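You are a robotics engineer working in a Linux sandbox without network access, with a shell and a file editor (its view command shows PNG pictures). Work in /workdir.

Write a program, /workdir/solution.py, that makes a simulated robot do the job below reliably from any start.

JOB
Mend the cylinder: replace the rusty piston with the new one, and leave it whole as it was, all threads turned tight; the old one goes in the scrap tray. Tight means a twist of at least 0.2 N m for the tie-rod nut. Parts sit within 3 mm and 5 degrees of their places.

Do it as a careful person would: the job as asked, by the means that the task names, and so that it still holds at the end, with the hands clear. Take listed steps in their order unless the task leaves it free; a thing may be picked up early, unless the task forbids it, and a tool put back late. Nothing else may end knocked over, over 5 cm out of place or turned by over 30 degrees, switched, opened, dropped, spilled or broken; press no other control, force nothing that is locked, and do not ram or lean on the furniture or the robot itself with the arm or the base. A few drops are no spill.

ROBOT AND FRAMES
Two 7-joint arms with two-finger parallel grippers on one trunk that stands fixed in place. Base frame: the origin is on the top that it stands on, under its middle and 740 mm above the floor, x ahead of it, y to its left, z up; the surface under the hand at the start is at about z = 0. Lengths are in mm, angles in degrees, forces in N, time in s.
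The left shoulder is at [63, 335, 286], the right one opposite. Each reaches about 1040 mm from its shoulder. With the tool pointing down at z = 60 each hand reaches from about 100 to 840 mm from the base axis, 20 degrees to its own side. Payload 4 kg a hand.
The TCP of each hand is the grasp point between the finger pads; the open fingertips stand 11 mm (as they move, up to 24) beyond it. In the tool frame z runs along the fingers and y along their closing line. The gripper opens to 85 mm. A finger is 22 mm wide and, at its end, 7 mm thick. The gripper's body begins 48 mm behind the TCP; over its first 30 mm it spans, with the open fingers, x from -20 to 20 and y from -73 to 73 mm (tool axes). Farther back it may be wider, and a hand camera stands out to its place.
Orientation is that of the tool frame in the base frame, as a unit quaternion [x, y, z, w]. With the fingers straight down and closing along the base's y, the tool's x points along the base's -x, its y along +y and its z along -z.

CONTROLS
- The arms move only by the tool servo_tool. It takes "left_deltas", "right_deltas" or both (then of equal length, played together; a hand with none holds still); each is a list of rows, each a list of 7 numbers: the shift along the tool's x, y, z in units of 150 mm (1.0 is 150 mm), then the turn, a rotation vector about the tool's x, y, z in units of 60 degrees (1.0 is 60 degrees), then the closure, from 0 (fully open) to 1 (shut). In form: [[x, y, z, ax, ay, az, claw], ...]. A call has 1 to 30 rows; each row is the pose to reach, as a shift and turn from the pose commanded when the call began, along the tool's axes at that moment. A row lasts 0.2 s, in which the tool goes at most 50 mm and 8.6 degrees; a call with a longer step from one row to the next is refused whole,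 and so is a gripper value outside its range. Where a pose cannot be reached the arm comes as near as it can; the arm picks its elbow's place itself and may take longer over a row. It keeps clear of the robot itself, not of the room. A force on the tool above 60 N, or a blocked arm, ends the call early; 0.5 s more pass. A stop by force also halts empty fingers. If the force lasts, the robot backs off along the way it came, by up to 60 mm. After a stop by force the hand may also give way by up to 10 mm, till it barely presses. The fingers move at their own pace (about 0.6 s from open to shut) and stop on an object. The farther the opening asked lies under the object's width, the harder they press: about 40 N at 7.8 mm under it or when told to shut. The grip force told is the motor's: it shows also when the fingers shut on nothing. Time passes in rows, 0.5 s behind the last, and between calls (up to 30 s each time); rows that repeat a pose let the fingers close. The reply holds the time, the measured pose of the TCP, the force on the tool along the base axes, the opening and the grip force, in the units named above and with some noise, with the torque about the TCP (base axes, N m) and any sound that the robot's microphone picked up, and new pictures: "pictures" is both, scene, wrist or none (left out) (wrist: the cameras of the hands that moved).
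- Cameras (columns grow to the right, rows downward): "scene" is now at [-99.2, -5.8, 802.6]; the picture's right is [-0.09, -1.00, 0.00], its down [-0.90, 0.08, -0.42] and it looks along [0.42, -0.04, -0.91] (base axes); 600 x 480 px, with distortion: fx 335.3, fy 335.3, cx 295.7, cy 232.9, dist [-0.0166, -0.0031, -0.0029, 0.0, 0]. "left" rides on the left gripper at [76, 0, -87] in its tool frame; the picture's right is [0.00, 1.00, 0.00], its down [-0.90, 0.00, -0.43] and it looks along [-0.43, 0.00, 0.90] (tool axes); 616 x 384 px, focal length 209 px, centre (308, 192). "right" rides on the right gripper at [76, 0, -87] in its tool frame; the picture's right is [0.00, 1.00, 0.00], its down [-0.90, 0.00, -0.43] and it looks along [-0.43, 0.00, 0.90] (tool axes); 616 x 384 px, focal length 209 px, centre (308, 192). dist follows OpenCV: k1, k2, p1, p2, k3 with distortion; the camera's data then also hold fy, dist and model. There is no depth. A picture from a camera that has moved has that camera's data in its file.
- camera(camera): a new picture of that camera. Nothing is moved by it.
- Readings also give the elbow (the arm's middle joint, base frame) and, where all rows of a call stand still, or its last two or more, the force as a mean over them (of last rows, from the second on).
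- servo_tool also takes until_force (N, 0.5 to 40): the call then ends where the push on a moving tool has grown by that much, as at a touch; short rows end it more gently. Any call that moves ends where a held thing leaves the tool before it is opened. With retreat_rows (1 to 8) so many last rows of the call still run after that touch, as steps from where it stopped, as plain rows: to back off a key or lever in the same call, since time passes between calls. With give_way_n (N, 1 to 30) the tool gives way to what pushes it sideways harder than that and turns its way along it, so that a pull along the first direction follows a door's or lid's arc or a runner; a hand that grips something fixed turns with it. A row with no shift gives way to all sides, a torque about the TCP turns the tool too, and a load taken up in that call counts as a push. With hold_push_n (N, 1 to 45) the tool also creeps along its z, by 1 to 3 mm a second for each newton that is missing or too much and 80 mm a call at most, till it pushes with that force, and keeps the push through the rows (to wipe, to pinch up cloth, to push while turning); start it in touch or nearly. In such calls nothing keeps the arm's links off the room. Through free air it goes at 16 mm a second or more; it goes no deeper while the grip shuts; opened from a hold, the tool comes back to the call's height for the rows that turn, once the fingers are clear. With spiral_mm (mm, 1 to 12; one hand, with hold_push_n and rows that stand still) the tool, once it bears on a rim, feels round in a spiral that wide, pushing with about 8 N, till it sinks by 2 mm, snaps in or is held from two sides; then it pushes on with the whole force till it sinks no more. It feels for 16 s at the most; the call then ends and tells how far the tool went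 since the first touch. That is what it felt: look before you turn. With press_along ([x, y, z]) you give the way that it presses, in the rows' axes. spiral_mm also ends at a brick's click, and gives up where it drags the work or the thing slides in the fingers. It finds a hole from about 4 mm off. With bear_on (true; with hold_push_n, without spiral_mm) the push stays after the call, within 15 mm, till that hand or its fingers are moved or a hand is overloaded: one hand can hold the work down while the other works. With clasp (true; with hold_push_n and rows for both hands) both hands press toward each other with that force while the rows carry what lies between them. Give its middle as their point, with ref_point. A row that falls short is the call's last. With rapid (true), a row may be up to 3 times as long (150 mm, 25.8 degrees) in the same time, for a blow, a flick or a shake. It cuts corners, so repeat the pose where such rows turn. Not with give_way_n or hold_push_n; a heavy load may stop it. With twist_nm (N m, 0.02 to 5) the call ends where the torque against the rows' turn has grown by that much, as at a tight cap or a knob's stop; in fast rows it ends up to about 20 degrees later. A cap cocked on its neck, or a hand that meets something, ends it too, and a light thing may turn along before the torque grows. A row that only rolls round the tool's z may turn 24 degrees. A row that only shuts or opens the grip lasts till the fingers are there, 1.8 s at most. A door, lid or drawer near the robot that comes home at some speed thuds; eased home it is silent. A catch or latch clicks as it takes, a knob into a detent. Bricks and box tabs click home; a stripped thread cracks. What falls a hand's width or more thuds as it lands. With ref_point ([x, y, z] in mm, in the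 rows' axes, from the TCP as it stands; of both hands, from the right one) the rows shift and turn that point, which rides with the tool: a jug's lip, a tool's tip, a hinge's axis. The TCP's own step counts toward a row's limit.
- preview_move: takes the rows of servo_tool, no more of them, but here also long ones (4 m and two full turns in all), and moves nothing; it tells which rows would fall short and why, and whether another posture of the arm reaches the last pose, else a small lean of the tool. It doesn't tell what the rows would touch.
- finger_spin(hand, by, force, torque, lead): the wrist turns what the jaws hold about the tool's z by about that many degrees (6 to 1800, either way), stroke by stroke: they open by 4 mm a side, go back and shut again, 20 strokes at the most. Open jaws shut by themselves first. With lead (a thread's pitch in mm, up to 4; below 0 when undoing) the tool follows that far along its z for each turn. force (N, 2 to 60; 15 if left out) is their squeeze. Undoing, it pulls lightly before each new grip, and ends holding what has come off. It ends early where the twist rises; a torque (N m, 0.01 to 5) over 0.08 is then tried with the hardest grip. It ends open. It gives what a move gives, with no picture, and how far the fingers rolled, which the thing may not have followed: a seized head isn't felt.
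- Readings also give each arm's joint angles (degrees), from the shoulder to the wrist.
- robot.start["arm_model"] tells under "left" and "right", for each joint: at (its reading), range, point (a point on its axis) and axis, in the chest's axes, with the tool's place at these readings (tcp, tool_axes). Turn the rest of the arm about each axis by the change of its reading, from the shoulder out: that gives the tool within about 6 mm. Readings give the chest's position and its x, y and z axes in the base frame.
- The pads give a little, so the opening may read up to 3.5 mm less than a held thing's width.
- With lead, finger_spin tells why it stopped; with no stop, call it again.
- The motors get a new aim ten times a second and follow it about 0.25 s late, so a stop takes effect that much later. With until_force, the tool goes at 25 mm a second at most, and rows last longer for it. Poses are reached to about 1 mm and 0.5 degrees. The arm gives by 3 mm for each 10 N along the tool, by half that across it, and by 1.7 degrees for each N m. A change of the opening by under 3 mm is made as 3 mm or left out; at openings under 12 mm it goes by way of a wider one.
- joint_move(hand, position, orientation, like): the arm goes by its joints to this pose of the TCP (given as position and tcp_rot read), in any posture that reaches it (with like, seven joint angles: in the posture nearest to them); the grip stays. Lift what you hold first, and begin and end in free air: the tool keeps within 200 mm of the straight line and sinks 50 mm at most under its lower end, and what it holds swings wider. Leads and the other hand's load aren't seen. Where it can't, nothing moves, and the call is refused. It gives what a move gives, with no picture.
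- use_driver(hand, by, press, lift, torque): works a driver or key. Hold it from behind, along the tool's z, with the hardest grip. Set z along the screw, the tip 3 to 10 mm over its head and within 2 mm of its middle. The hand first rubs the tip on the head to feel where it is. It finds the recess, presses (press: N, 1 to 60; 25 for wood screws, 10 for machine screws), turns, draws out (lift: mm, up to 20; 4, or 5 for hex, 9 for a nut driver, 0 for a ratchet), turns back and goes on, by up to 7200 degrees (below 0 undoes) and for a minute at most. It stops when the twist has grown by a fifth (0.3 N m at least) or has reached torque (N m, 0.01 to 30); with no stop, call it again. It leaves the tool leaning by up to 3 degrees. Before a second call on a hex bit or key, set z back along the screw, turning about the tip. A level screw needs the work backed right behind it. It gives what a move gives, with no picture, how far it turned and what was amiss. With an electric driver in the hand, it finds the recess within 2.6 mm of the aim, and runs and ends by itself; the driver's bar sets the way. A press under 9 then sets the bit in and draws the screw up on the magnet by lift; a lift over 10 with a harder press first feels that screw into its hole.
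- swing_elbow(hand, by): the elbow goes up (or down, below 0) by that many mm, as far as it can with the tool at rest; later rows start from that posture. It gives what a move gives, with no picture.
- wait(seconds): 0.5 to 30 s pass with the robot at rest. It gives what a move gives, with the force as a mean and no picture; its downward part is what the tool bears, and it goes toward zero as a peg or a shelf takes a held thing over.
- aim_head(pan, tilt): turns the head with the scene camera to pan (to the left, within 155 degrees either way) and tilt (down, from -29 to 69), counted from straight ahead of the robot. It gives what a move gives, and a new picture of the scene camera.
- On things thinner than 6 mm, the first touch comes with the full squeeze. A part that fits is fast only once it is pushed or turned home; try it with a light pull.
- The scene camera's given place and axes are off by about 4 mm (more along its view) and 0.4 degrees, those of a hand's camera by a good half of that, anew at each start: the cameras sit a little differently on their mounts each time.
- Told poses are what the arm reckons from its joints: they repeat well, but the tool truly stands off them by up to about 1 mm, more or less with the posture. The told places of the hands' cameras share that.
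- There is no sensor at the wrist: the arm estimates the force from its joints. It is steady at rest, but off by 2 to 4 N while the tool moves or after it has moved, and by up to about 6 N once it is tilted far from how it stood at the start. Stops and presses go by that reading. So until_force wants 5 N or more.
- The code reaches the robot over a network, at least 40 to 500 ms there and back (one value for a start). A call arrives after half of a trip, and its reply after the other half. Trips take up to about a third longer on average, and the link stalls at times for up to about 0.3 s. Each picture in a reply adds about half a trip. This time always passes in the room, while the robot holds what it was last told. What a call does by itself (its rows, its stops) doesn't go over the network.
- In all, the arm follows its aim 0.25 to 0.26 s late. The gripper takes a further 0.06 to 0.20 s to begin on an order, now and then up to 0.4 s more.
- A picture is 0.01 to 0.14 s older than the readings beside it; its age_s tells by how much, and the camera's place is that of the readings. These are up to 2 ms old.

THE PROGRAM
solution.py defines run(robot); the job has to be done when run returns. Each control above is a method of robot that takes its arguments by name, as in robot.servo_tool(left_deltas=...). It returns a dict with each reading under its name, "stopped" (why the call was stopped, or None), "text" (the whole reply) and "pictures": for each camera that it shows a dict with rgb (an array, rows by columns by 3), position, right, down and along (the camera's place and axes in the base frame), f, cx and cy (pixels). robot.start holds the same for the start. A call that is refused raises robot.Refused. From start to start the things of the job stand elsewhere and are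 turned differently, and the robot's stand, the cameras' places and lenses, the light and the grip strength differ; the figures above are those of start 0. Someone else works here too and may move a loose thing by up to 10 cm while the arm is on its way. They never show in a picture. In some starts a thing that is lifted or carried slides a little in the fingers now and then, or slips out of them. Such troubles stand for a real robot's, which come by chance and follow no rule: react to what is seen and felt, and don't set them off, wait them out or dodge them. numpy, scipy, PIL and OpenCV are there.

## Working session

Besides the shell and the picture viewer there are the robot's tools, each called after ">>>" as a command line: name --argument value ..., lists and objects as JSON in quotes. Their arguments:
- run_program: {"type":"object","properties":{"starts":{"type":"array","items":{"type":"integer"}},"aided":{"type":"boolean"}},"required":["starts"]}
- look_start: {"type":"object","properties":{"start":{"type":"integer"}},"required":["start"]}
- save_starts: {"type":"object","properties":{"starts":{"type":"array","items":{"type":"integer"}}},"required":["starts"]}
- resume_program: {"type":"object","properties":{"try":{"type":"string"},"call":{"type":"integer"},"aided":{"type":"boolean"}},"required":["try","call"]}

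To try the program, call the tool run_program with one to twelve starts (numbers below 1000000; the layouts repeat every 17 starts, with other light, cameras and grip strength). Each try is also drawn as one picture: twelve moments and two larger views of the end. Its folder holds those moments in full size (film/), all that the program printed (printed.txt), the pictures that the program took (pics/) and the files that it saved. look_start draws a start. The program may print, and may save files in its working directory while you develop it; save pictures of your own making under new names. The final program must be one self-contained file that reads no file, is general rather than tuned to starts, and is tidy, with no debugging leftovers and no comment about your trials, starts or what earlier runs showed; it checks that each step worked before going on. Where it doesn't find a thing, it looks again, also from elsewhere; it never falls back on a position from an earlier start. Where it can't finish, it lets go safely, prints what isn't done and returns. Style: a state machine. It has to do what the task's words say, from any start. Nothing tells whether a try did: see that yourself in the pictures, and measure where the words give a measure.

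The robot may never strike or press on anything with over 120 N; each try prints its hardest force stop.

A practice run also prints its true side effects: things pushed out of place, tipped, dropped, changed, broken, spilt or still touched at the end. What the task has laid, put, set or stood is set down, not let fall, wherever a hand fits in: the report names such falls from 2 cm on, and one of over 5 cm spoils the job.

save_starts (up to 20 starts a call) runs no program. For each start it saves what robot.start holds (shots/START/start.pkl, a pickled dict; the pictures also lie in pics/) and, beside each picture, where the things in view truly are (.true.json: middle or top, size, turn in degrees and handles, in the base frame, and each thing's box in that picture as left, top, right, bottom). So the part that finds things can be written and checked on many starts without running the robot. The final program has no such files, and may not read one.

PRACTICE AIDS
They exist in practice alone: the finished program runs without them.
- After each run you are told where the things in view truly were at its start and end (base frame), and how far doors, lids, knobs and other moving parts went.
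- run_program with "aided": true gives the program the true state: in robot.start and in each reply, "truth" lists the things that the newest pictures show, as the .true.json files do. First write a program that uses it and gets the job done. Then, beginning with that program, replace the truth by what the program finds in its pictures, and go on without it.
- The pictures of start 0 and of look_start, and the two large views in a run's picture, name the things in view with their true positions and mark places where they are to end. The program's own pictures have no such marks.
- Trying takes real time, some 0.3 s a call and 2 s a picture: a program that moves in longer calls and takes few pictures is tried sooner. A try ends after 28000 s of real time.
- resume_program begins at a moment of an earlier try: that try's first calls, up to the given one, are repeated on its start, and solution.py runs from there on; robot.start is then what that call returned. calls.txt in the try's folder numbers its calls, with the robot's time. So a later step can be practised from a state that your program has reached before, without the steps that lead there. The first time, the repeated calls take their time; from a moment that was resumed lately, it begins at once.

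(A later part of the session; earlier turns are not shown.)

>>> run_program --starts '[55,56,57,58,59,60,61,62,63,64,65,66]' --aided true

```text
start 55: the program ran to its end; ended at 20 s after 6 calls; force stops 0; side effects: none; picture: runs/017_start55/film.png
truly, at the start (base frame, mm): new piston middle [368.0, -108.0, 50.0], turned -109.0 degrees; cylinder head middle [247.0, -111.0, 92.0], turned -90.0 degrees; tie-rod nut middle [223.0, -80.0, 108.0], turned -90.0 degrees; tie-rod nut middle [223.0, -142.0, 108.0], turned -90.0 degrees; tie-rod nut middle [285.0, -80.0, 108.0], turned -90.0 degrees; tie-rod nut middle [285.0, -142.0, 108.0], turned -90.0 degrees; rusty piston middle [254.0, -111.0, 80.0], turned -90.0 degrees; scrap tray top [193.0, 120.0, 4.0], turned -126.0 degrees; black solenoid middle [369.0, -371.0, 16.0], turned -93.0 degrees; cylinder leaflet middle [573.0, -111.0, 133.0], turned -87.0 degrees; scrap tray middle [193.0, 120.0, 15.0], turned -126.0 degrees; green solenoid middle [389.0, -491.0, 16.0], turned -99.0 degrees; stock carton middle [599.0, 206.0, 45.0], turned -91.0 degrees; stock carton middle [599.0, -428.0, 50.0], turned -90.0 degrees
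truly, at the end (base frame, mm): new piston middle [368.0, -108.0, 50.0], turned -109.0 degrees; cylinder head middle [247.0, -111.0, 92.0], turned -90.0 degrees; tie-rod nut middle [223.0, -80.0, 108.0], turned -90.0 degrees; tie-rod nut middle [223.0, -142.0, 108.0], turned -90.0 degrees; tie-rod nut middle [285.0, -80.0, 108.0], turned -90.0 degrees; tie-rod nut middle [285.0, -142.0, 108.0], turned -90.0 degrees; rusty piston middle [254.0, -111.0, 80.0], turned -90.0 degrees; scrap tray top [193.0, 120.0, 4.0], turned -126.0 degrees; green solenoid middle [389.0, -491.0, 16.0], turned -99.0 degrees; black solenoid middle [369.0, -371.0, 16.0], turned -93.0 degrees
on.py", line 1212, in run
    getattr(self, state.name.lower())()
    ~~~~~~~~~~~~~~~~~~~~~~~~~~~~~~~~~^^
  File "solution.py", line 994, in survey
    views = [self.scene] + [arm.look() for arm in self.arms]
                            ~~~~~~~~^^
  File "solution.py", line 1283, in _logged_look
    view = _look(self)
  File "solution.py", line 602, in look
    self.read(reply)
    ~~~~~~~~~^^^^^^^
  File "solution.py", line 487, in read
    axes = Rotation.from_quat(reply[self.name + '_tcp_rot']).as_matrix()
                              ~~~~~^^^^^^^^^^^^^^^^^^^^^^^^
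KeyError: 'left_tcp_rot'

start 56: the program ran to its end; ended at 21 s after 6 calls; force stops 0; side effects: none; picture: runs/017_start56/film.png
truly, at the start (base frame, mm): new piston middle [356.0, -35.0, 50.0], turned 1.0 degrees; cylinder head middle [247.0, -161.0, 92.0], turned -90.0 degrees; tie-rod nut middle [223.0, -130.0, 108.0], turned -90.0 degrees; tie-rod nut middle [223.0, -192.0, 108.0], turned -90.0 degrees; tie-rod nut middle [285.0, -130.0, 108.0], turned -90.0 degrees; tie-rod nut middle [285.0, -192.0, 108.0], turned -90.0 degrees; rusty piston middle [254.0, -161.0, 80.0], turned -90.0 degrees; scrap tray top [185.0, 169.0, 4.0], turned -90.0 degrees; black solenoid middle [369.0, -421.0, 16.0], turned -93.0 degrees; cylinder leaflet middle [529.0, -160.0, 133.0], turned -92.0 degrees; stock carton middle [599.0, -478.0, 50.0], turned -89.0 degrees; green solenoid middle [389.0, -541.0, 16.0], turned -99.0 degrees; stock carton middle [599.0, 156.0, 45.0], turned -91.0 degrees; stock carton middle [599.0, -658.0, 65.0], turned -90.0 degrees; stock carton middle [599.0, 336.0, 60.0], turned -89.0 degrees
truly, at the end (base frame, mm): new piston middle [356.0, -35.0, 50.0], turned 1.0 degrees; cylinder head middle [247.0, -161.0, 92.0], turned -90.0 degrees; tie-rod nut middle [223.0, -130.0, 108.0], turned -90.0 degrees; tie-rod nut middle [223.0, -192.0, 108.0], turned -90.0 degrees; tie-rod nut middle [285.0, -130.0, 108.0], turned -90.0 degrees; tie-rod nut middle [285.0, -192.0, 108.0], turned -90.0 degrees; rusty piston middle [254.0, -161.0, 80.0], turned -90.0 degrees; scrap tray top [185.0, 169.0, 4.0], turned -90.0 degrees; green solenoid middle [389.0, -541.0, 16.0], turned -99.0 degrees; black solenoid middle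 [369.0, -421.0, 16.0], turned -93.0 degrees
on.py", line 1212, in run
    getattr(self, state.name.lower())()
    ~~~~~~~~~~~~~~~~~~~~~~~~~~~~~~~~~^^
  File "solution.py", line 994, in survey
    views = [self.scene] + [arm.look() for arm in self.arms]
                            ~~~~~~~~^^
  File "solution.py", line 1283, in _logged_look
    view = _look(self)
  File "solution.py", line 602, in look
    self.read(reply)
    ~~~~~~~~~^^^^^^^
  File "solution.py", line 487, in read
    axes = Rotation.from_quat(reply[self.name + '_tcp_rot']).as_matrix()
                              ~~~~~^^^^^^^^^^^^^^^^^^^^^^^^
KeyError: 'left_tcp_rot'

start 57: the program ran to its end; ended at 18 s after 6 calls; force stops 0; side effects: none; picture: runs/017_start57/film.png
truly, at the start (base frame, mm): new piston middle [108.0, -124.0, 50.0], turned 68.0 degrees; cylinder head middle [197.0, 39.0, 92.0], turned -90.0 degrees; tie-rod nut middle [173.0, 70.0, 108.0], turned -90.0 degrees; tie-rod nut middle [173.0, 8.0, 108.0], turned -90.0 degrees; tie-rod nut middle [235.0, 70.0, 108.0], turned -90.0 degrees; tie-rod nut middle [235.0, 8.0, 108.0], turned -90.0 degrees; rusty piston middle [204.0, 39.0, 80.0], turned -90.0 degrees; scrap tray top [220.0, 299.0, 4.0], turned -96.0 degrees; stock carton middle [549.0, 356.0, 45.0], turned -91.0 degrees; stock carton middle [549.0, 536.0, 60.0], turned -90.0 degrees; cylinder leaflet middle [511.0, 39.0, 133.0], turned -92.0 degrees; black solenoid middle [319.0, -221.0, 16.0], turned -93.0 degrees; scrap tray middle [220.0, 299.0, 15.0], turned -96.0 degrees
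truly, at the end (base frame, mm): new piston middle [108.0, -124.0, 50.0], turned 68.0 degrees; cylinder head middle [197.0, 39.0, 92.0], turned -90.0 degrees; tie-rod nut middle [173.0, 70.0, 108.0], turned -90.0 degrees; tie-rod nut middle [173.0, 8.0, 108.0], turned -90.0 degrees; tie-rod nut middle [235.0, 70.0, 108.0], turned -90.0 degrees; tie-rod nut middle [235.0, 8.0, 108.0], turned -90.0 degrees; rusty piston middle [204.0, 39.0, 80.0], turned -90.0 degrees; scrap tray top [220.0, 299.0, 4.0], turned -96.0 degrees; stock carton middle [549.0, 536.0, 60.0], turned -90.0 degrees; green solenoid middle [339.0, -341.0, 16.0], turned -99.0 degrees; stock carton middle [549.0, -458.0, 65.0], turned -90.0 degrees
on.py", line 1212, in run
    getattr(self, state.name.lower())()
    ~~~~~~~~~~~~~~~~~~~~~~~~~~~~~~~~~^^
  File "solution.py", line 994, in survey
    views = [self.scene] + [arm.look() for arm in self.arms]
                            ~~~~~~~~^^
  File "solution.py", line 1283, in _logged_look
    view = _look(self)
  File "solution.py", line 602, in look
    self.read(reply)
    ~~~~~~~~~^^^^^^^
  File "solution.py", line 487, in read
    axes = Rotation.from_quat(reply[self.name + '_tcp_rot']).as_matrix()
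                              ~~~~~^^^^^^^^^^^^^^^^^^^^^^^^
KeyError: 'left_tcp_rot'

start 58: the program ran to its end; ended at 17 s after 6 calls; force stops 0; side effects: none; picture: runs/017_start58/film.png
truly, at the start (base frame, mm): new piston middle [299.0, -286.0, 50.0], turned 129.0 degrees; cylinder head middle [247.0, -111.0, 92.0], turned -90.0 degrees; tie-rod nut middle [223.0, -80.0, 108.0], turned -90.0 degrees; tie-rod nut middle [223.0, -142.0, 108.0], turned -90.0 degrees; tie-rod nut middle [285.0, -80.0, 108.0], turned -90.0 degrees; tie-rod nut middle [285.0, -142.0, 108.0], turned -90.0 degrees; rusty piston middle [254.0, -111.0, 80.0], turned -90.0 degrees; scrap tray top [227.0, 198.0, 4.0], turned -77.0 degrees; stock carton middle [599.0, -608.0, 65.0], turned -90.0 degrees; stock carton middle [599.0, -428.0, 50.0], turned -90.0 degrees; cylinder leaflet middle [570.0, -114.0, 133.0], turned -91.0 degrees; green solenoid middle [389.0, -491.0, 16.0], turned -99.0 degrees; stock carton middle [599.0, 206.0, 45.0], turned -91.0 degrees; black solenoid middle [369.0, -371.0, 16.0], turned -93.0 degrees; stock carton middle [599.0, -806.0, 60.0], turned -90.0 degrees
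truly, at the end (base frame, mm): new piston middle [299.0, -286.0, 50.0], turned 129.0 degrees; cylinder head middle [247.0, -111.0, 92.0], turned -90.0 degrees; tie-rod nut middle [223.0, -80.0, 108.0], turned -90.0 degrees; tie-rod nut middle [223.0, -142.0, 108.0], turned -90.0 degrees; tie-rod nut middle [285.0, -80.0, 108.0], turned -90.0 degrees; tie-rod nut middle [285.0, -142.0, 108.0], turned -90.0 degrees; rusty piston middle [254.0, -111.0, 80.0], turned -90.0 degrees; scrap tray top [227.0, 198.0, 4.0], turned -77.0 degrees; green solenoid middle [389.0, -491.0, 16.0], turned -99.0 degrees; black solenoid middle [369.0, -371.0, 16.0], turned -93.0 degrees
on.py", line 1212, in run
    getattr(self, state.name.lower())()
    ~~~~~~~~~~~~~~~~~~~~~~~~~~~~~~~~~^^
  File "solution.py", line 994, in survey
    views = [self.scene] + [arm.look() for arm in self.arms]
                            ~~~~~~~~^^
  File "solution.py", line 1283, in _logged_look
    view = _look(self)
  File "solution.py", line 602, in look
    self.read(reply)
    ~~~~~~~~~^^^^^^^
  File "solution.py", line 487, in read
    axes = Rotation.from_quat(reply[self.name + '_tcp_rot']).as_matrix()
                              ~~~~~^^^^^^^^^^^^^^^^^^^^^^^^
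KeyError: 'left_tcp_rot'

start 59: the program ran to its end; ended at 21 s after 7 calls; force stops 0; side effects: none; picture: runs/017_start59/film.png
truly, at the start (base frame, mm): new piston middle [242.0, -370.0, 50.0], turned 86.0 degrees; cylinder head middle [247.0, -161.0, 92.0], turned -90.0 degrees; tie-rod nut middle [223.0, -130.0, 108.0], turned -90.0 degrees; tie-rod nut middle [223.0, -192.0, 108.0], turned -90.0 degrees; tie-rod nut middle [285.0, -130.0, 108.0], turned -90.0 degrees; tie-rod nut middle [285.0, -192.0, 108.0], turned -90.0 degrees; rusty piston middle [254.0, -161.0, 80.0], turned -90.0 degrees; scrap tray top [180.0, 54.0, 4.0], turned -103.0 degrees; cylinder leaflet middle [548.0, -161.0, 133.0], turned -90.0 degrees; green solenoid middle [389.0, -541.0, 16.0], turned -99.0 degrees; black solenoid middle [369.0, -421.0, 16.0], turned -93.0 degrees; stock carton middle [599.0, 156.0, 45.0], turned -91.0 degrees; stock carton middle [599.0, -478.0, 50.0], turned -90.0 degrees; stock carton middle [599.0, -658.0, 65.0], turned -90.0 degrees; scrap tray middle [180.0, 54.0, 15.0], turned -103.0 degrees
truly, at the end (base frame, mm): new piston middle [242.0, -370.0, 50.0], turned 86.0 degrees; cylinder head middle [247.0, -161.0, 92.0], turned -90.0 degrees; tie-rod nut middle [223.0, -130.0, 108.0], turned -90.0 degrees; tie-rod nut middle [223.0, -192.0, 108.0], turned -90.0 degrees; tie-rod nut middle [285.0, -130.0, 108.0], turned -90.0 degrees; tie-rod nut middle [285.0, -192.0, 108.0], turned -90.0 degrees; rusty piston middle [254.0, -161.0, 80.0], turned -90.0 degrees; scrap tray top [180.0, 54.0, 4.0], turned -103.0 degrees; green solenoid middle [389.0, -541.0, 16.0], turned -99.0 degrees; black solenoid middle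 [369.0, -421.0, 16.0], turned -93.0 degrees
on.py", line 1212, in run
    getattr(self, state.name.lower())()
    ~~~~~~~~~~~~~~~~~~~~~~~~~~~~~~~~~^^
  File "solution.py", line 994, in survey
    views = [self.scene] + [arm.look() for arm in self.arms]
                            ~~~~~~~~^^
  File "solution.py", line 1283, in _logged_look
    view = _look(self)
  File "solution.py", line 602, in look
    self.read(reply)
    ~~~~~~~~~^^^^^^^
  File "solution.py", line 487, in read
    axes = Rotation.from_quat(reply[self.name + '_tcp_rot']).as_matrix()
                              ~~~~~^^^^^^^^^^^^^^^^^^^^^^^^
KeyError: 'left_tcp_rot'

start 60: the program ran to its end; ended at 20 s after 6 calls; force stops 0; side effects: none; picture: runs/017_start60/film.png
truly, at the start (base frame, mm): new piston middle [359.0, -107.0, 50.0], turned 142.0 degrees; cylinder head middle [247.0, -211.0, 92.0], turned -90.0 degrees; tie-rod nut middle [223.0, -180.0, 108.0], turned -90.0 degrees; tie-rod nut middle [223.0, -242.0, 108.0], turned -90.0 degrees; tie-rod nut middle [285.0, -180.0, 108.0], turned -90.0 degrees; tie-rod nut middle [285.0, -242.0, 108.0], turned -90.0 degrees; rusty piston middle [254.0, -211.0, 80.0], turned -90.0 degrees; scrap tray top [165.0, 74.0, 4.0], turned -79.0 degrees; stock carton middle [599.0, -528.0, 50.0], turned -89.0 degrees; green solenoid middle [389.0, -591.0, 16.0], turned -99.0 degrees; stock carton middle [599.0, -708.0, 65.0], turned -90.0 degrees; black solenoid middle [369.0, -471.0, 16.0], turned -93.0 degrees; cylinder leaflet middle [543.0, -212.0, 133.0], turned -92.0 degrees; stock carton middle [599.0, 106.0, 45.0], turned -91.0 degrees; stock carton middle [599.0, -906.0, 60.0], turned -89.0 degrees; scrap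 tray middle [165.0, 74.0, 15.0], turned -79.0 degrees
truly, at the end (base frame, mm): new piston middle [359.0, -107.0, 50.0], turned 142.0 degrees; cylinder head middle [247.0, -211.0, 92.0], turned -90.0 degrees; tie-rod nut middle [223.0, -180.0, 108.0], turned -90.0 degrees; tie-rod nut middle [223.0, -242.0, 108.0], turned -90.0 degrees; tie-rod nut middle [285.0, -180.0, 108.0], turned -90.0 degrees; tie-rod nut middle [285.0, -242.0, 108.0], turned -90.0 degrees; rusty piston middle [254.0, -211.0, 80.0], turned -90.0 degrees; scrap tray top [165.0, 74.0, 4.0], turned -79.0 degrees; black solenoid middle [369.0, -471.0, 16.0], turned -93.0 degrees; green solenoid middle [389.0, -591.0, 16.0], turned -99.0 degrees
on.py", line 1212, in run
    getattr(self, state.name.lower())()
    ~~~~~~~~~~~~~~~~~~~~~~~~~~~~~~~~~^^
  File "solution.py", line 994, in survey
    views = [self.scene] + [arm.look() for arm in self.arms]
                            ~~~~~~~~^^
  File "solution.py", line 1283, in _logged_look
    view = _look(self)
  File "solution.py", line 602, in look
    self.read(reply)
    ~~~~~~~~~^^^^^^^
  File "solution.py", line 487, in read
    axes = Rotation.from_quat(reply[self.name + '_tcp_rot']).as_matrix()
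                              ~~~~~^^^^^^^^^^^^^^^^^^^^^^^^
KeyError: 'left_tcp_rot'

start 61: the program ran to its end; ended at 19 s after 6 calls; force stops 0; side effects: none; picture: runs/017_start61/film.png
truly, at the start (base frame, mm): new piston middle [137.0, -231.0, 50.0], turned 143.0 degrees; cylinder head middle [247.0, -11.0, 92.0], turned -90.0 degrees; tie-rod nut middle [223.0, 20.0, 108.0], turned -90.0 degrees; tie-rod nut middle [223.0, -42.0, 108.0], turned -90.0 degrees; tie-rod nut middle [285.0, 20.0, 108.0], turned -90.0 degrees; tie-rod nut middle [285.0, -42.0, 108.0], turned -90.0 degrees; rusty piston middle [254.0, -11.0, 80.0], turned -90.0 degrees; scrap tray top [259.0, 308.0, 4.0], turned -54.0 degrees; cylinder leaflet middle [548.0, -11.0, 133.0], turned -90.0 degrees; black solenoid middle [369.0, -271.0, 16.0], turned -93.0 degrees; scrap tray middle [259.0, 308.0, 15.0], turned -54.0 degrees; stock carton middle [599.0, 306.0, 45.0], turned -91.0 degrees; stock carton middle [599.0, -328.0, 50.0], turned -90.0 degrees; green solenoid middle [389.0, -391.0, 16.0], turned -99.0 degrees; stock carton middle [599.0, 486.0, 60.0], turned -90.0 degrees
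truly, at the end (base frame, mm): new piston middle [137.0, -231.0, 50.0], turned 143.0 degrees; cylinder head middle [247.0, -11.0, 92.0], turned -90.0 degrees; tie-rod nut middle [223.0, 20.0, 108.0], turned -90.0 degrees; tie-rod nut middle [223.0, -42.0, 108.0], turned -90.0 degrees; tie-rod nut middle [285.0, 20.0, 108.0], turned -90.0 degrees; tie-rod nut middle [285.0, -42.0, 108.0], turned -90.0 degrees; rusty piston middle [254.0, -11.0, 80.0], turned -90.0 degrees; scrap tray top [259.0, 308.0, 4.0], turned -54.0 degrees; green solenoid middle [389.0, -391.0, 16.0], turned -99.0 degrees
on.py", line 1212, in run
    getattr(self, state.name.lower())()
    ~~~~~~~~~~~~~~~~~~~~~~~~~~~~~~~~~^^
  File "solution.py", line 994, in survey
    views = [self.scene] + [arm.look() for arm in self.arms]
                            ~~~~~~~~^^
  File "solution.py", line 1283, in _logged_look
    view = _look(self)
  File "solution.py", line 602, in look
    self.read(reply)
    ~~~~~~~~~^^^^^^^
  File "solution.py", line 487, in read
    axes = Rotation.from_quat(reply[self.name + '_tcp_rot']).as_matrix()
                              ~~~~~^^^^^^^^^^^^^^^^^^^^^^^^
KeyError: 'left_tcp_rot'

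start 62: the program ran to its end; ended at 20 s after 6 calls; force stops 0; side effects: none; picture: runs/017_start62/film.png
truly, at the start (base frame, mm): new piston middle [96.0, -223.0, 50.0], turned -8.0 degrees; cylinder head middle [247.0, -111.0, 92.0], turned -90.0 degrees; tie-rod nut middle [223.0, -80.0, 108.0], turned -90.0 degrees; tie-rod nut middle [223.0, -142.0, 108.0], turned -90.0 degrees; tie-rod nut middle [285.0, -80.0, 108.0], turned -90.0 degrees; tie-rod nut middle [285.0, -142.0, 108.0], turned -90.0 degrees; rusty piston middle [254.0, -111.0, 80.0], turned -90.0 degrees; scrap tray top [228.0, 234.0, 4.0], turned -105.0 degrees; cylinder leaflet middle [501.0, -111.0, 133.0], turned -89.0 degrees; black solenoid middle [369.0, -371.0, 16.0], turned -93.0 degrees; green solenoid middle [389.0, -491.0, 16.0], turned -99.0 degrees; stock carton middle [599.0, 206.0, 45.0], turned -91.0 degrees; stock carton middle [599.0, -428.0, 50.0], turned -90.0 degrees
truly, at the end (base frame, mm): new piston middle [96.0, -223.0, 50.0], turned -8.0 degrees; cylinder head middle [247.0, -111.0, 92.0], turned -90.0 degrees; tie-rod nut middle [223.0, -80.0, 108.0], turned -90.0 degrees; tie-rod nut middle [223.0, -142.0, 108.0], turned -90.0 degrees; tie-rod nut middle [285.0, -80.0, 108.0], turned -90.0 degrees; tie-rod nut middle [285.0, -142.0, 108.0], turned -90.0 degrees; rusty piston middle [254.0, -111.0, 80.0], turned -90.0 degrees; scrap tray top [228.0, 234.0, 4.0], turned -105.0 degrees; green solenoid middle [389.0, -491.0, 16.0], turned -99.0 degrees; black solenoid middle [369.0, -371.0, 16.0], turned -93.0 degrees
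on.py", line 1212, in run
    getattr(self, state.name.lower())()
    ~~~~~~~~~~~~~~~~~~~~~~~~~~~~~~~~~^^
  File "solution.py", line 994, in survey
    views = [self.scene] + [arm.look() for arm in self.arms]
                            ~~~~~~~~^^
  File "solution.py", line 1283, in _logged_look
    view = _look(self)
  File "solution.py", line 602, in look
    self.read(reply)
    ~~~~~~~~~^^^^^^^
  File "solution.py", line 487, in read
    axes = Rotation.from_quat(reply[self.name + '_tcp_rot']).as_matrix()
                              ~~~~~^^^^^^^^^^^^^^^^^^^^^^^^
KeyError: 'left_tcp_rot'

start 63: the program ran to its end; ended at 16 s after 6 calls; force stops 0; side effects: none; picture: runs/017_start63/film.png
truly, at the start (base frame, mm): new piston middle [287.0, -173.0, 50.0], turned 52.0 degrees; cylinder head middle [247.0, -11.0, 92.0], turned -90.0 degrees; tie-rod nut middle [223.0, 20.0, 108.0], turned -90.0 degrees; tie-rod nut middle [223.0, -42.0, 108.0], turned -90.0 degrees; tie-rod nut middle [285.0, 20.0, 108.0], turned -90.0 degrees; tie-rod nut middle [285.0, -42.0, 108.0], turned -90.0 degrees; rusty piston middle [254.0, -11.0, 80.0], turned -90.0 degrees; scrap tray top [297.0, 215.0, 4.0], turned -74.0 degrees; cylinder leaflet middle [548.0, -11.0, 133.0], turned -90.0 degrees; black solenoid middle [369.0, -271.0, 16.0], turned -93.0 degrees; stock carton middle [599.0, 306.0, 45.0], turned -91.0 degrees; stock carton middle [599.0, -328.0, 50.0], turned -90.0 degrees; green solenoid middle [389.0, -391.0, 16.0], turned -99.0 degrees; stock carton middle [599.0, 486.0, 60.0], turned -90.0 degrees; scrap tray middle [297.0, 215.0, 15.0], turned -74.0 degrees
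truly, at the end (base frame, mm): new piston middle [287.0, -173.0, 50.0], turned 52.0 degrees; cylinder head middle [247.0, -11.0, 92.0], turned -90.0 degrees; tie-rod nut middle [223.0, 20.0, 108.0], turned -90.0 degrees; tie-rod nut middle [223.0, -42.0, 108.0], turned -90.0 degrees; tie-rod nut middle [285.0, 20.0, 108.0], turned -90.0 degrees; tie-rod nut middle [285.0, -42.0, 108.0], turned -90.0 degrees; rusty piston middle [254.0, -11.0, 80.0], turned -90.0 degrees; scrap tray top [297.0, 215.0, 4.0], turned -74.0 degrees; green solenoid middle [389.0, -391.0, 16.0], turned -99.0 degrees
on.py", line 1212, in run
    getattr(self, state.name.lower())()
    ~~~~~~~~~~~~~~~~~~~~~~~~~~~~~~~~~^^
  File "solution.py", line 994, in survey
    views = [self.scene] + [arm.look() for arm in self.arms]
                            ~~~~~~~~^^
  File "solution.py", line 1283, in _logged_look
    view = _look(self)
  File "solution.py", line 602, in look
    self.read(reply)
    ~~~~~~~~~^^^^^^^
  File "solution.py", line 487, in read
    axes = Rotation.from_quat(reply[self.name + '_tcp_rot']).as_matrix()
                              ~~~~~^^^^^^^^^^^^^^^^^^^^^^^^
KeyError: 'left_tcp_rot'

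start 64: the program ran to its end; ended at 20 s after 7 calls; force stops 0; side effects: none; picture: runs/017_start64/film.png
truly, at the start (base frame, mm): new piston middle [215.0, -356.0, 50.0], turned -142.0 degrees; cylinder head middle [197.0, -161.0, 92.0], turned -90.0 degrees; tie-rod nut middle [173.0, -130.0, 108.0], turned -90.0 degrees; tie-rod nut middle [173.0, -192.0, 108.0], turned -90.0 degrees; tie-rod nut middle [235.0, -130.0, 108.0], turned -90.0 degrees; tie-rod nut middle [235.0, -192.0, 108.0], turned -90.0 degrees; rusty piston middle [204.0, -161.0, 80.0], turned -90.0 degrees; scrap tray top [163.0, 67.0, 4.0], turned -99.0 degrees; cylinder leaflet middle [404.0, -161.0, 133.0], turned -90.0 degrees; green solenoid middle [339.0, -541.0, 16.0], turned -99.0 degrees; stock carton middle [549.0, -478.0, 50.0], turned -90.0 degrees; black solenoid middle [319.0, -421.0, 16.0], turned -93.0 degrees; stock carton middle [549.0, 156.0, 45.0], turned -91.0 degrees; stock carton middle [549.0, -658.0, 65.0], turned -90.0 degrees
truly, at the end (base frame, mm): new piston middle [215.0, -356.0, 50.0], turned -142.0 degrees; cylinder head middle [197.0, -161.0, 92.0], turned -90.0 degrees; tie-rod nut middle [173.0, -130.0, 108.0], turned -90.0 degrees; tie-rod nut middle [173.0, -192.0, 108.0], turned -90.0 degrees; tie-rod nut middle [235.0, -130.0, 108.0], turned -90.0 degrees; tie-rod nut middle [235.0, -192.0, 108.0], turned -90.0 degrees; rusty piston middle [204.0, -161.0, 80.0], turned -90.0 degrees; scrap tray top [163.0, 67.0, 4.0], turned -99.0 degrees; green solenoid middle [339.0, -541.0, 16.0], turned -99.0 degrees; black solenoid middle [319.0, -421.0, 16.0], turned -93.0 degrees; stock carton middle [549.0, -658.0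, 65.0], turned -90.0 degrees; stock carton middle [549.0, -478.0, 50.0], turned -90.0 degrees
on.py", line 1212, in run
    getattr(self, state.name.lower())()
    ~~~~~~~~~~~~~~~~~~~~~~~~~~~~~~~~~^^
  File "solution.py", line 994, in survey
    views = [self.scene] + [arm.look() for arm in self.arms]
                            ~~~~~~~~^^
  File "solution.py", line 1283, in _logged_look
    view = _look(self)
  File "solution.py", line 602, in look
    self.read(reply)
    ~~~~~~~~~^^^^^^^
  File "solution.py", line 487, in read
    axes = Rotation.from_quat(reply[self.name + '_tcp_rot']).as_matrix()
                              ~~~~~^^^^^^^^^^^^^^^^^^^^^^^^
KeyError: 'left_tcp_rot'

start 65: the program ran to its end; ended at 19 s after 6 calls; force stops 0; side effects: none; picture: runs/017_start65/film.png
truly, at the start (base frame, mm): new piston middle [242.0, -249.0, 50.0], turned -32.0 degrees; cylinder head middle [247.0, -111.0, 92.0], turned -90.0 degrees; tie-rod nut middle [223.0, -80.0, 108.0], turned -90.0 degrees; tie-rod nut middle [223.0, -142.0, 108.0], turned -90.0 degrees; tie-rod nut middle [285.0, -80.0, 108.0], turned -90.0 degrees; tie-rod nut middle [285.0, -142.0, 108.0], turned -90.0 degrees; rusty piston middle [254.0, -111.0, 80.0], turned -90.0 degrees; scrap tray top [238.0, 159.0, 4.0], turned -91.0 degrees; cylinder leaflet middle [526.0, -111.0, 133.0], turned -92.0 degrees; stock carton middle [599.0, -428.0, 50.0], turned -89.0 degrees; black solenoid middle [369.0, -371.0, 16.0], turned -93.0 degrees; green solenoid middle [389.0, -491.0, 16.0], turned -99.0 degrees; stock carton middle [599.0, -608.0, 65.0], turned -90.0 degrees; stock carton middle [599.0, 206.0, 45.0], turned -91.0 degrees
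truly, at the end (base frame, mm): new piston middle [242.0, -249.0, 50.0], turned -32.0 degrees; cylinder head middle [247.0, -111.0, 92.0], turned -90.0 degrees; tie-rod nut middle [223.0, -80.0, 108.0], turned -90.0 degrees; tie-rod nut middle [223.0, -142.0, 108.0], turned -90.0 degrees; tie-rod nut middle [285.0, -80.0, 108.0], turned -90.0 degrees; tie-rod nut middle [285.0, -142.0, 108.0], turned -90.0 degrees; rusty piston middle [254.0, -111.0, 80.0], turned -90.0 degrees; scrap tray top [238.0, 159.0, 4.0], turned -91.0 degrees; green solenoid middle [389.0, -491.0, 16.0], turned -99.0 degrees; black solenoid middle [369.0, -371.0, 16.0], turned -93.0 degrees
on.py", line 1212, in run
    getattr(self, state.name.lower())()
    ~~~~~~~~~~~~~~~~~~~~~~~~~~~~~~~~~^^
  File "solution.py", line 994, in survey
    views = [self.scene] + [arm.look() for arm in self.arms]
                            ~~~~~~~~^^
  File "solution.py", line 1283, in _logged_look
    view = _look(self)
  File "solution.py", line 602, in look
    self.read(reply)
    ~~~~~~~~~^^^^^^^
  File "solution.py", line 487, in read
    axes = Rotation.from_quat(reply[self.name + '_tcp_rot']).as_matrix()
                              ~~~~~^^^^^^^^^^^^^^^^^^^^^^^^
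KeyError: 'left_tcp_rot'

start 66: the program ran to its end; ended at 20 s after 6 calls; force stops 0; side effects: none; picture: runs/017_start66/film.png
truly, at the start (base frame, mm): new piston middle [71.0, -134.0, 50.0], turned 11.0 degrees; cylinder head middle [197.0, -11.0, 92.0], turned -90.0 degrees; tie-rod nut middle [173.0, 20.0, 108.0], turned -90.0 degrees; tie-rod nut middle [173.0, -42.0, 108.0], turned -90.0 degrees; tie-rod nut middle [235.0, 20.0, 108.0], turned -90.0 degrees; tie-rod nut middle [235.0, -42.0, 108.0], turned -90.0 degrees; rusty piston middle [204.0, -11.0, 80.0], turned -90.0 degrees; scrap tray top [239.0, 324.0, 4.0], turned -115.0 degrees; cylinder leaflet middle [517.0, -11.0, 133.0], turned -88.0 degrees; black solenoid middle [319.0, -271.0, 16.0], turned -93.0 degrees; scrap tray middle [239.0, 324.0, 15.0], turned -115.0 degrees; stock carton middle [549.0, 306.0, 45.0], turned -91.0 degrees; stock carton middle [549.0, -328.0, 50.0], turned -90.0 degrees
truly, at the end (base frame, mm): new piston middle [71.0, -134.0, 50.0], turned 11.0 degrees; cylinder head middle [197.0, -11.0, 92.0], turned -90.0 degrees; tie-rod nut middle [173.0, 20.0, 108.0], turned -90.0 degrees; tie-rod nut middle [173.0, -42.0, 108.0], turned -90.0 degrees; tie-rod nut middle [235.0, 20.0, 108.0], turned -90.0 degrees; tie-rod nut middle [235.0, -42.0, 108.0], turned -90.0 degrees; rusty piston middle [204.0, -11.0, 80.0], turned -90.0 degrees; scrap tray top [239.0, 324.0, 4.0], turned -115.0 degrees; green solenoid middle [339.0, -391.0, 16.0], turned -99.0 degrees; stock carton middle [549.0, -508.0, 65.0], turned -90.0 degrees; stock carton middle [549.0, 486.0, 60.0], turned -90.0 degrees
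on.py", line 1212, in run
    getattr(self, state.name.lower())()
    ~~~~~~~~~~~~~~~~~~~~~~~~~~~~~~~~~^^
  File "solution.py", line 994, in survey
    views = [self.scene] + [arm.look() for arm in self.arms]
                            ~~~~~~~~^^
  File "solution.py", line 1283, in _logged_look
    view = _look(self)
  File "solution.py", line 602, in look
    self.read(reply)
    ~~~~~~~~~^^^^^^^
  File "solution.py", line 487, in read
    axes = Rotation.from_quat(reply[self.name + '_tcp_rot']).as_matrix()
                              ~~~~~^^^^^^^^^^^^^^^^^^^^^^^^
KeyError: 'left_tcp_rot'
```

```bash
cd /workdir; ls; wc -l dev/src/*; cat dev/src/a_head.py; cat dev/src/c_arm.py
```

```text
dev
pics
runs
shots
solution.py
start0
   86 dev/src/a_head.py
  328 dev/src/b_see.py
  213 dev/src/c_arm.py
  597 dev/src/d_job.py
   72 dev/src/z_dev.py
 1296 total
"""Mends an air cylinder: takes off the four nuts and the head, puts the rusty piston in the scrap
tray, fits the new one, and puts the head and the nuts back.

Lengths are in mm and angles in degrees, in the robot's base frame; the bench top is z = 0.
"""
from dataclasses import dataclass, replace
from enum import Enum, auto

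import cv2
import numpy as np
from scipy import ndimage
from scipy.optimize import least_squares
from scipy.spatial.transform import Rotation


@dataclass(frozen=True)
class Kind:
    """The measures of a part; heights count from its foot."""
    radius: float       # of its outline from above
    height: float
    width: float        # where it is gripped
    grip: float         # height at which it is gripped
    seat: float         # z of its foot when it is fitted


NUT = Kind(radius=13, height=28, width=25, grip=21, seat=94)
HEAD = Kind(radius=60, height=36, width=32, grip=31.5, seat=74)
PISTON = Kind(radius=31, height=100, width=16, grip=67, seat=30)
NUT_BORE, NUT_RIM = 4.1, 12.3
PLATE_Z, HOLE, GLAND, GLAND_BORE = 20., 4.5, 16., 8.3
DISC_Z, DISC = 24., 30.3
ROD_SPACING, ROD_TOP, PITCH = 62., 104., 1.25
TRAY_FLOOR, TRAY_RIM = 4., 30.

PINCH = 13.             # from the TCP to the part of the pads that holds things
SHOULDER_Z, UPPER_ARM, FOREARM, WRIST = 286., 421., 314., 309.5 + PINCH
TILTS = (0, -12, 12, -22, 22, -32, 32)
ROLLS = (0, -40, 40, -80, 80, -120, 120, -160, 160)
CARRY = 148.            # level of a carried part's foot
TRAVEL = 170.           # level of the empty hand's pads
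THREAD = 2200.          # turn of a nut from its seat to the end of the thread
TIGHT = .3              # N m that a nut has to withstand: more than is asked, as the reading is noisy


class Hindered(Exception):
    """A step did not work."""


class OutOfReach(Hindered):
    """The arm at work has no way to do a step."""


class Dropped(Exception):
    """The part has left the fingers."""


def wrap(angle, period=360.):
    return (angle + period / 2) % period - period / 2


def bearing(v):
    return float(np.degrees(np.arctan2(v[1], v[0])))


def unit(angle):
    a = np.radians(angle)
    return np.stack([np.cos(a), np.sin(a)], -1)


def turned(v, angle):
    return v[0] * unit(angle) + v[1] * unit(angle + 90)


def span(a, b):
    return np.linalg.norm(np.asarray(a)[..., :2] - np.asarray(b)[..., :2], axis=-1)


def at(xy, z):
    xy = np.asarray(xy, float)[..., :2]
    return np.concatenate([xy, np.broadcast_to(z, xy.shape[:-1])[..., None]], -1)


def corners(centre, turn):
    """The places of the four tie rods, crosswise."""
    return np.asarray(centre)[:2] + ROD_SPACING / np.sqrt(2) * unit(turn + np.array([45, 225, 135, 315]))


# ---------------------------------------------------------------- the arms

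FLIP = np.diag([1., -1., -1.])


@dataclass(frozen=True)
class Pose:
    """Where the pads pinch, the bearing on which the hand's camera stands out, the hand's lean about
    its closing line (the camera rises with it) and that line's cant off the level."""
    point: np.ndarray
    heading: float
    tilt: float = 0.
    cant: float = 0.

    @property
    def axes(self):
        return Rotation.from_euler('ZXY', [self.heading, self.cant, -self.tilt], degrees=True).as_matrix() @ FLIP

    @property
    def tcp(self):
        return self.point - PINCH * self.axes[:, 2]

    @property
    def z(self):
        return float(self.point[2])

    @property
    def values(self):
        return np.r_[self.point, self.heading, self.tilt, self.cant]

    def on_level(self, z):
        return replace(self, point=at(self.point, z))

    def raised(self, by):
        return self.on_level(self.z + by)

    def towards(self, other, share):
        values = self.values + share * (other.values - self.values)
        return Pose(values[:3], *values[3:])

    def hand_balls(self, opening):
        """Centres and radii of balls that hold the fingers, the camera and the wrist."""
        half = opening / 2
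        balls = [(76, 0, -95, 32), (0, 0, -130, 45), (0, 0, -190, 48), (0, 0, -250, 48), (0, 0, -310, 48)]
        for side in (-1, 1):
            balls += [(0, side * (half + 2), 12, 11), (0, side * (half + 5), -12, 14),
                      (0, side * (half / 2 + 27), -45, 20), (0, side * 30, -85, 38)]
        balls = np.array(balls, float)
        return self.tcp + balls[:, :3] @ self.axes.T, balls[:, 3]


def line(start, end, step=35., turn=7.5):
    """Poses at even steps from start, which is left out, to end."""
    change = end.values - start.values
    count = int(max(1, np.ceil(np.linalg.norm(change[:3]) / step), np.ceil(np.linalg.norm(change[3:]) / turn)))
    return [start.towards(end, k / count) for k in range(1, count + 1)]


class Arm:
    """One arm. pose is where it is measured to be, aim where it was last told to be."""

    def __init__(self, robot, name):
        self.robot, self.name = robot, name
        self.side = 1 if name == 'left' else -1
        self.base = np.array(robot.start['arm_model'][name]['point'][0][:2], float)
        self.mount, self.load = np.zeros(6), None
        self.read(robot.start)
        self.aim, self.opening = self.pose, min(self.width, 85.)
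        self.camera = (robot.start['pictures'][name]['position'] - self.pose.tcp) @ self.pose.axes

    def read(self, reply):
        axes = Rotation.from_quat(reply[self.name + '_tcp_rot']).as_matrix()
        point = np.array(reply[self.name + '_position'], float) + PINCH * axes[:, 2]
        heading, cant, lean = Rotation.from_matrix(axes @ FLIP).as_euler('ZXY', degrees=True)
        self.joints = reply[self.name + '_joint angles']
        expected = self.azimuth(point) - self.side * self.joints[6]
        self.pose = Pose(point, expected + wrap(heading - expected), -lean, cant)
        self.width = reply[self.name + '_grip_width']

    def azimuth(self, point):
        return bearing(np.asarray(point)[:2] - self.base)

    def rolled(self, point, roll=0., tilt=0.):
        """The pose at a point with the wrist so far from the middle of its range."""
        return Pose(np.array(point, float), self.azimuth(point) + roll, tilt)

    def roll_of(self, pose):
        return pose.heading - self.azimuth(pose.point)

    def shoulder_to_wrist(self, pose):
        return pose.point - WRIST * pose.axes[:, 2] - at(self.base, SHOULDER_Z)

    def reaches(self, pose):
        return 254 < np.linalg.norm(self.shoulder_to_wrist(pose)) < 720

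    def arc(self, start, end, step, turn):
        """Poses from start to end on a way that swings round the arm's base."""
        def polar(pose):
            return np.array([span(pose.point, self.base), self.azimuth(pose.point), *pose.values[2:]])

        a, b = polar(start), polar(end)
        out, swing, rise = (b - a)[:3]
        length = np.linalg.norm([out, np.radians(swing) * max(a[0], b[0]), rise])
        count = int(max(1, np.ceil(length / step), np.ceil(np.linalg.norm((b - a)[3:]) / turn)))
        return [Pose(at(self.base + radius * unit(azimuth), z), *angles)
                for radius, azimuth, z, *angles in np.linspace(a, b, count + 1)[1:]]

    def rows(self, origin, steps):
        tcp, axes, rows, before = origin.tcp, origin.axes, [], np.zeros(3)
        for pose, opening in steps:
            turn = Rotation.from_matrix(axes.T @ pose.axes).as_rotvec(degrees=True)
            other_way = turn * (1 - 360 / max(np.linalg.norm(turn), 1e-6))
            before = turn = min(turn, other_way, key=lambda t: np.linalg.norm(t - before))
            rows.append(np.r_[(pose.tcp - tcp) @ axes / 150, turn / 60, np.clip(1 - opening / 85, 0, 1)].tolist())
        return rows

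    def can(self, goals, opening):
        """Whether the robot expects to get through these poses."""
        poses = [self.pose]
        for goal in goals:
            poses += self.arc(poses[-1], goal, 160, 40)
        try:
            reply = self.robot.preview_move(
                **{self.name + '_deltas': self.rows(self.pose, [(pose, opening) for pose in poses[1:]])})
        except self.robot.Refused:
            return False
        return 'would fall short' not in reply['text']

    def play(self, steps, **options):
        """Runs steps of (pose, opening) on from the aim. Gives whether a touch or a twist stopped it."""
        for first in range(0, len(steps), 30):
            batch = steps[first:first + 30]
            reply = self.robot.servo_tool(**{self.name + '_deltas': self.rows(self.aim, batch)}, **options)
            self.read(reply)
            self.aim, self.opening = batch[-1]
            stopped, short = reply['stopped'], 'out of reach' in reply['text']
            if stopped or short:
                self.aim = self.pose
            if 'left the tool' in (stopped or '') or (self.load and self.width < self.load - 6):
                self.load = None
                raise Dropped('the part has slipped out of the fingers')
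            if short or (stopped and not options):
                raise Hindered(stopped or 'the arm falls short')
            if stopped:
                return True
        return False

    def move(self, *goals, opening=None, step=35.):
        """Goes through free air from where the hand is, by way of each goal."""
        self.aim = self.pose
        poses = [self.pose]
        for goal in goals:
            if np.abs(goal.values - poses[-1].values).max() > 1 or goal is goals[-1]:
                poses += self.arc(poses[-1], goal, step, 7.5) + [goal] * (goal is not goals[-1])
        self.play([(pose, opening or self.opening) for pose in poses[1:]])
        if np.linalg.norm(self.pose.point - goals[-1].point) > 15:
            raise Hindered('the hand did not arrive')

    def way(self, goal, level):
        """Up to a level, across, and down to the goal."""
        return [self.pose.on_level(max(level, self.pose.z)), goal.on_level(max(level, goal.z)), goal]

    def settle(self, goal, within=.6):
        """Trims the aim until the hand is measured to be at the goal."""
        for _ in range(6):
            error = np.abs(self.pose.values - goal.values)
            if np.linalg.norm(error[:2]) < within and error[2] < 1.5 and error[3:].max() < .5:
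                break
            self.aim = goal.towards(self.pose, 1. if error.max() > 1.5 else .5)
            self.play([(pose, self.opening) for pose in line(self.aim, goal)])
        self.aim = goal

    def slide(self, z, step=20., **options):
        """Goes straight up or down to a level, keeping the trim."""
        return self.play([(pose, self.opening) for pose in line(self.aim, self.aim.on_level(z), step)], **options)

    def feel(self, z, step=2., force=7.):
        """Goes straight to a level, unless the hand meets something first. Gives whether it did."""
        return self.slide(z, step, until_force=force)

    def grip(self, opening):
        self.load = None
        self.play([(self.aim, opening)] * 2)

    def look(self):
        reply = self.robot.camera(camera=self.name)
        self.read(reply)
        picture = dict(reply['pictures'][self.name], position=self.pose.tcp + self.pose.axes @ self.camera)
        return View(picture, self.mount, self.pose, self.width)

    def straighten(self):
        """Brings the elbow back over the line from the shoulder to the wrist, with the hand high up."""
        pose, reach = self.pose, self.shoulder_to_wrist(self.pose)
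        far = min(np.linalg.norm(reach), UPPER_ARM + FOREARM - 1)
        elbow = 180 - np.degrees(np.arccos((UPPER_ARM ** 2 + FOREARM ** 2 - far ** 2) / (2 * UPPER_ARM * FOREARM)))
        shoulder = (90 - bearing([np.hypot(*reach[:2]), reach[2]])
                    - np.degrees(np.arccos((UPPER_ARM ** 2 + far ** 2 - FOREARM ** 2) / (2 * UPPER_ARM * far))))
        like = [-self.side * bearing(reach), shoulder, 0, elbow, 0, 180 - shoulder - elbow,
                -self.side * self.roll_of(pose)]
        try:
            self.read(self.robot.joint_move(
                hand=self.name, position=[float(x) for x in pose.tcp], like=[float(x) for x in like],
                orientation=[float(x) for x in Rotation.from_matrix(pose.axes).as_quat()]))
        except self.robot.Refused:
            pass
        self.aim = self.pose

    def park(self):
        """Goes up and out to its own side, from where its camera overlooks the bench."""
        self.move(*self.way(Pose(np.array([280., 540. * self.side, 390.]), 0.), 300), opening=85)
        self.straighten()
```

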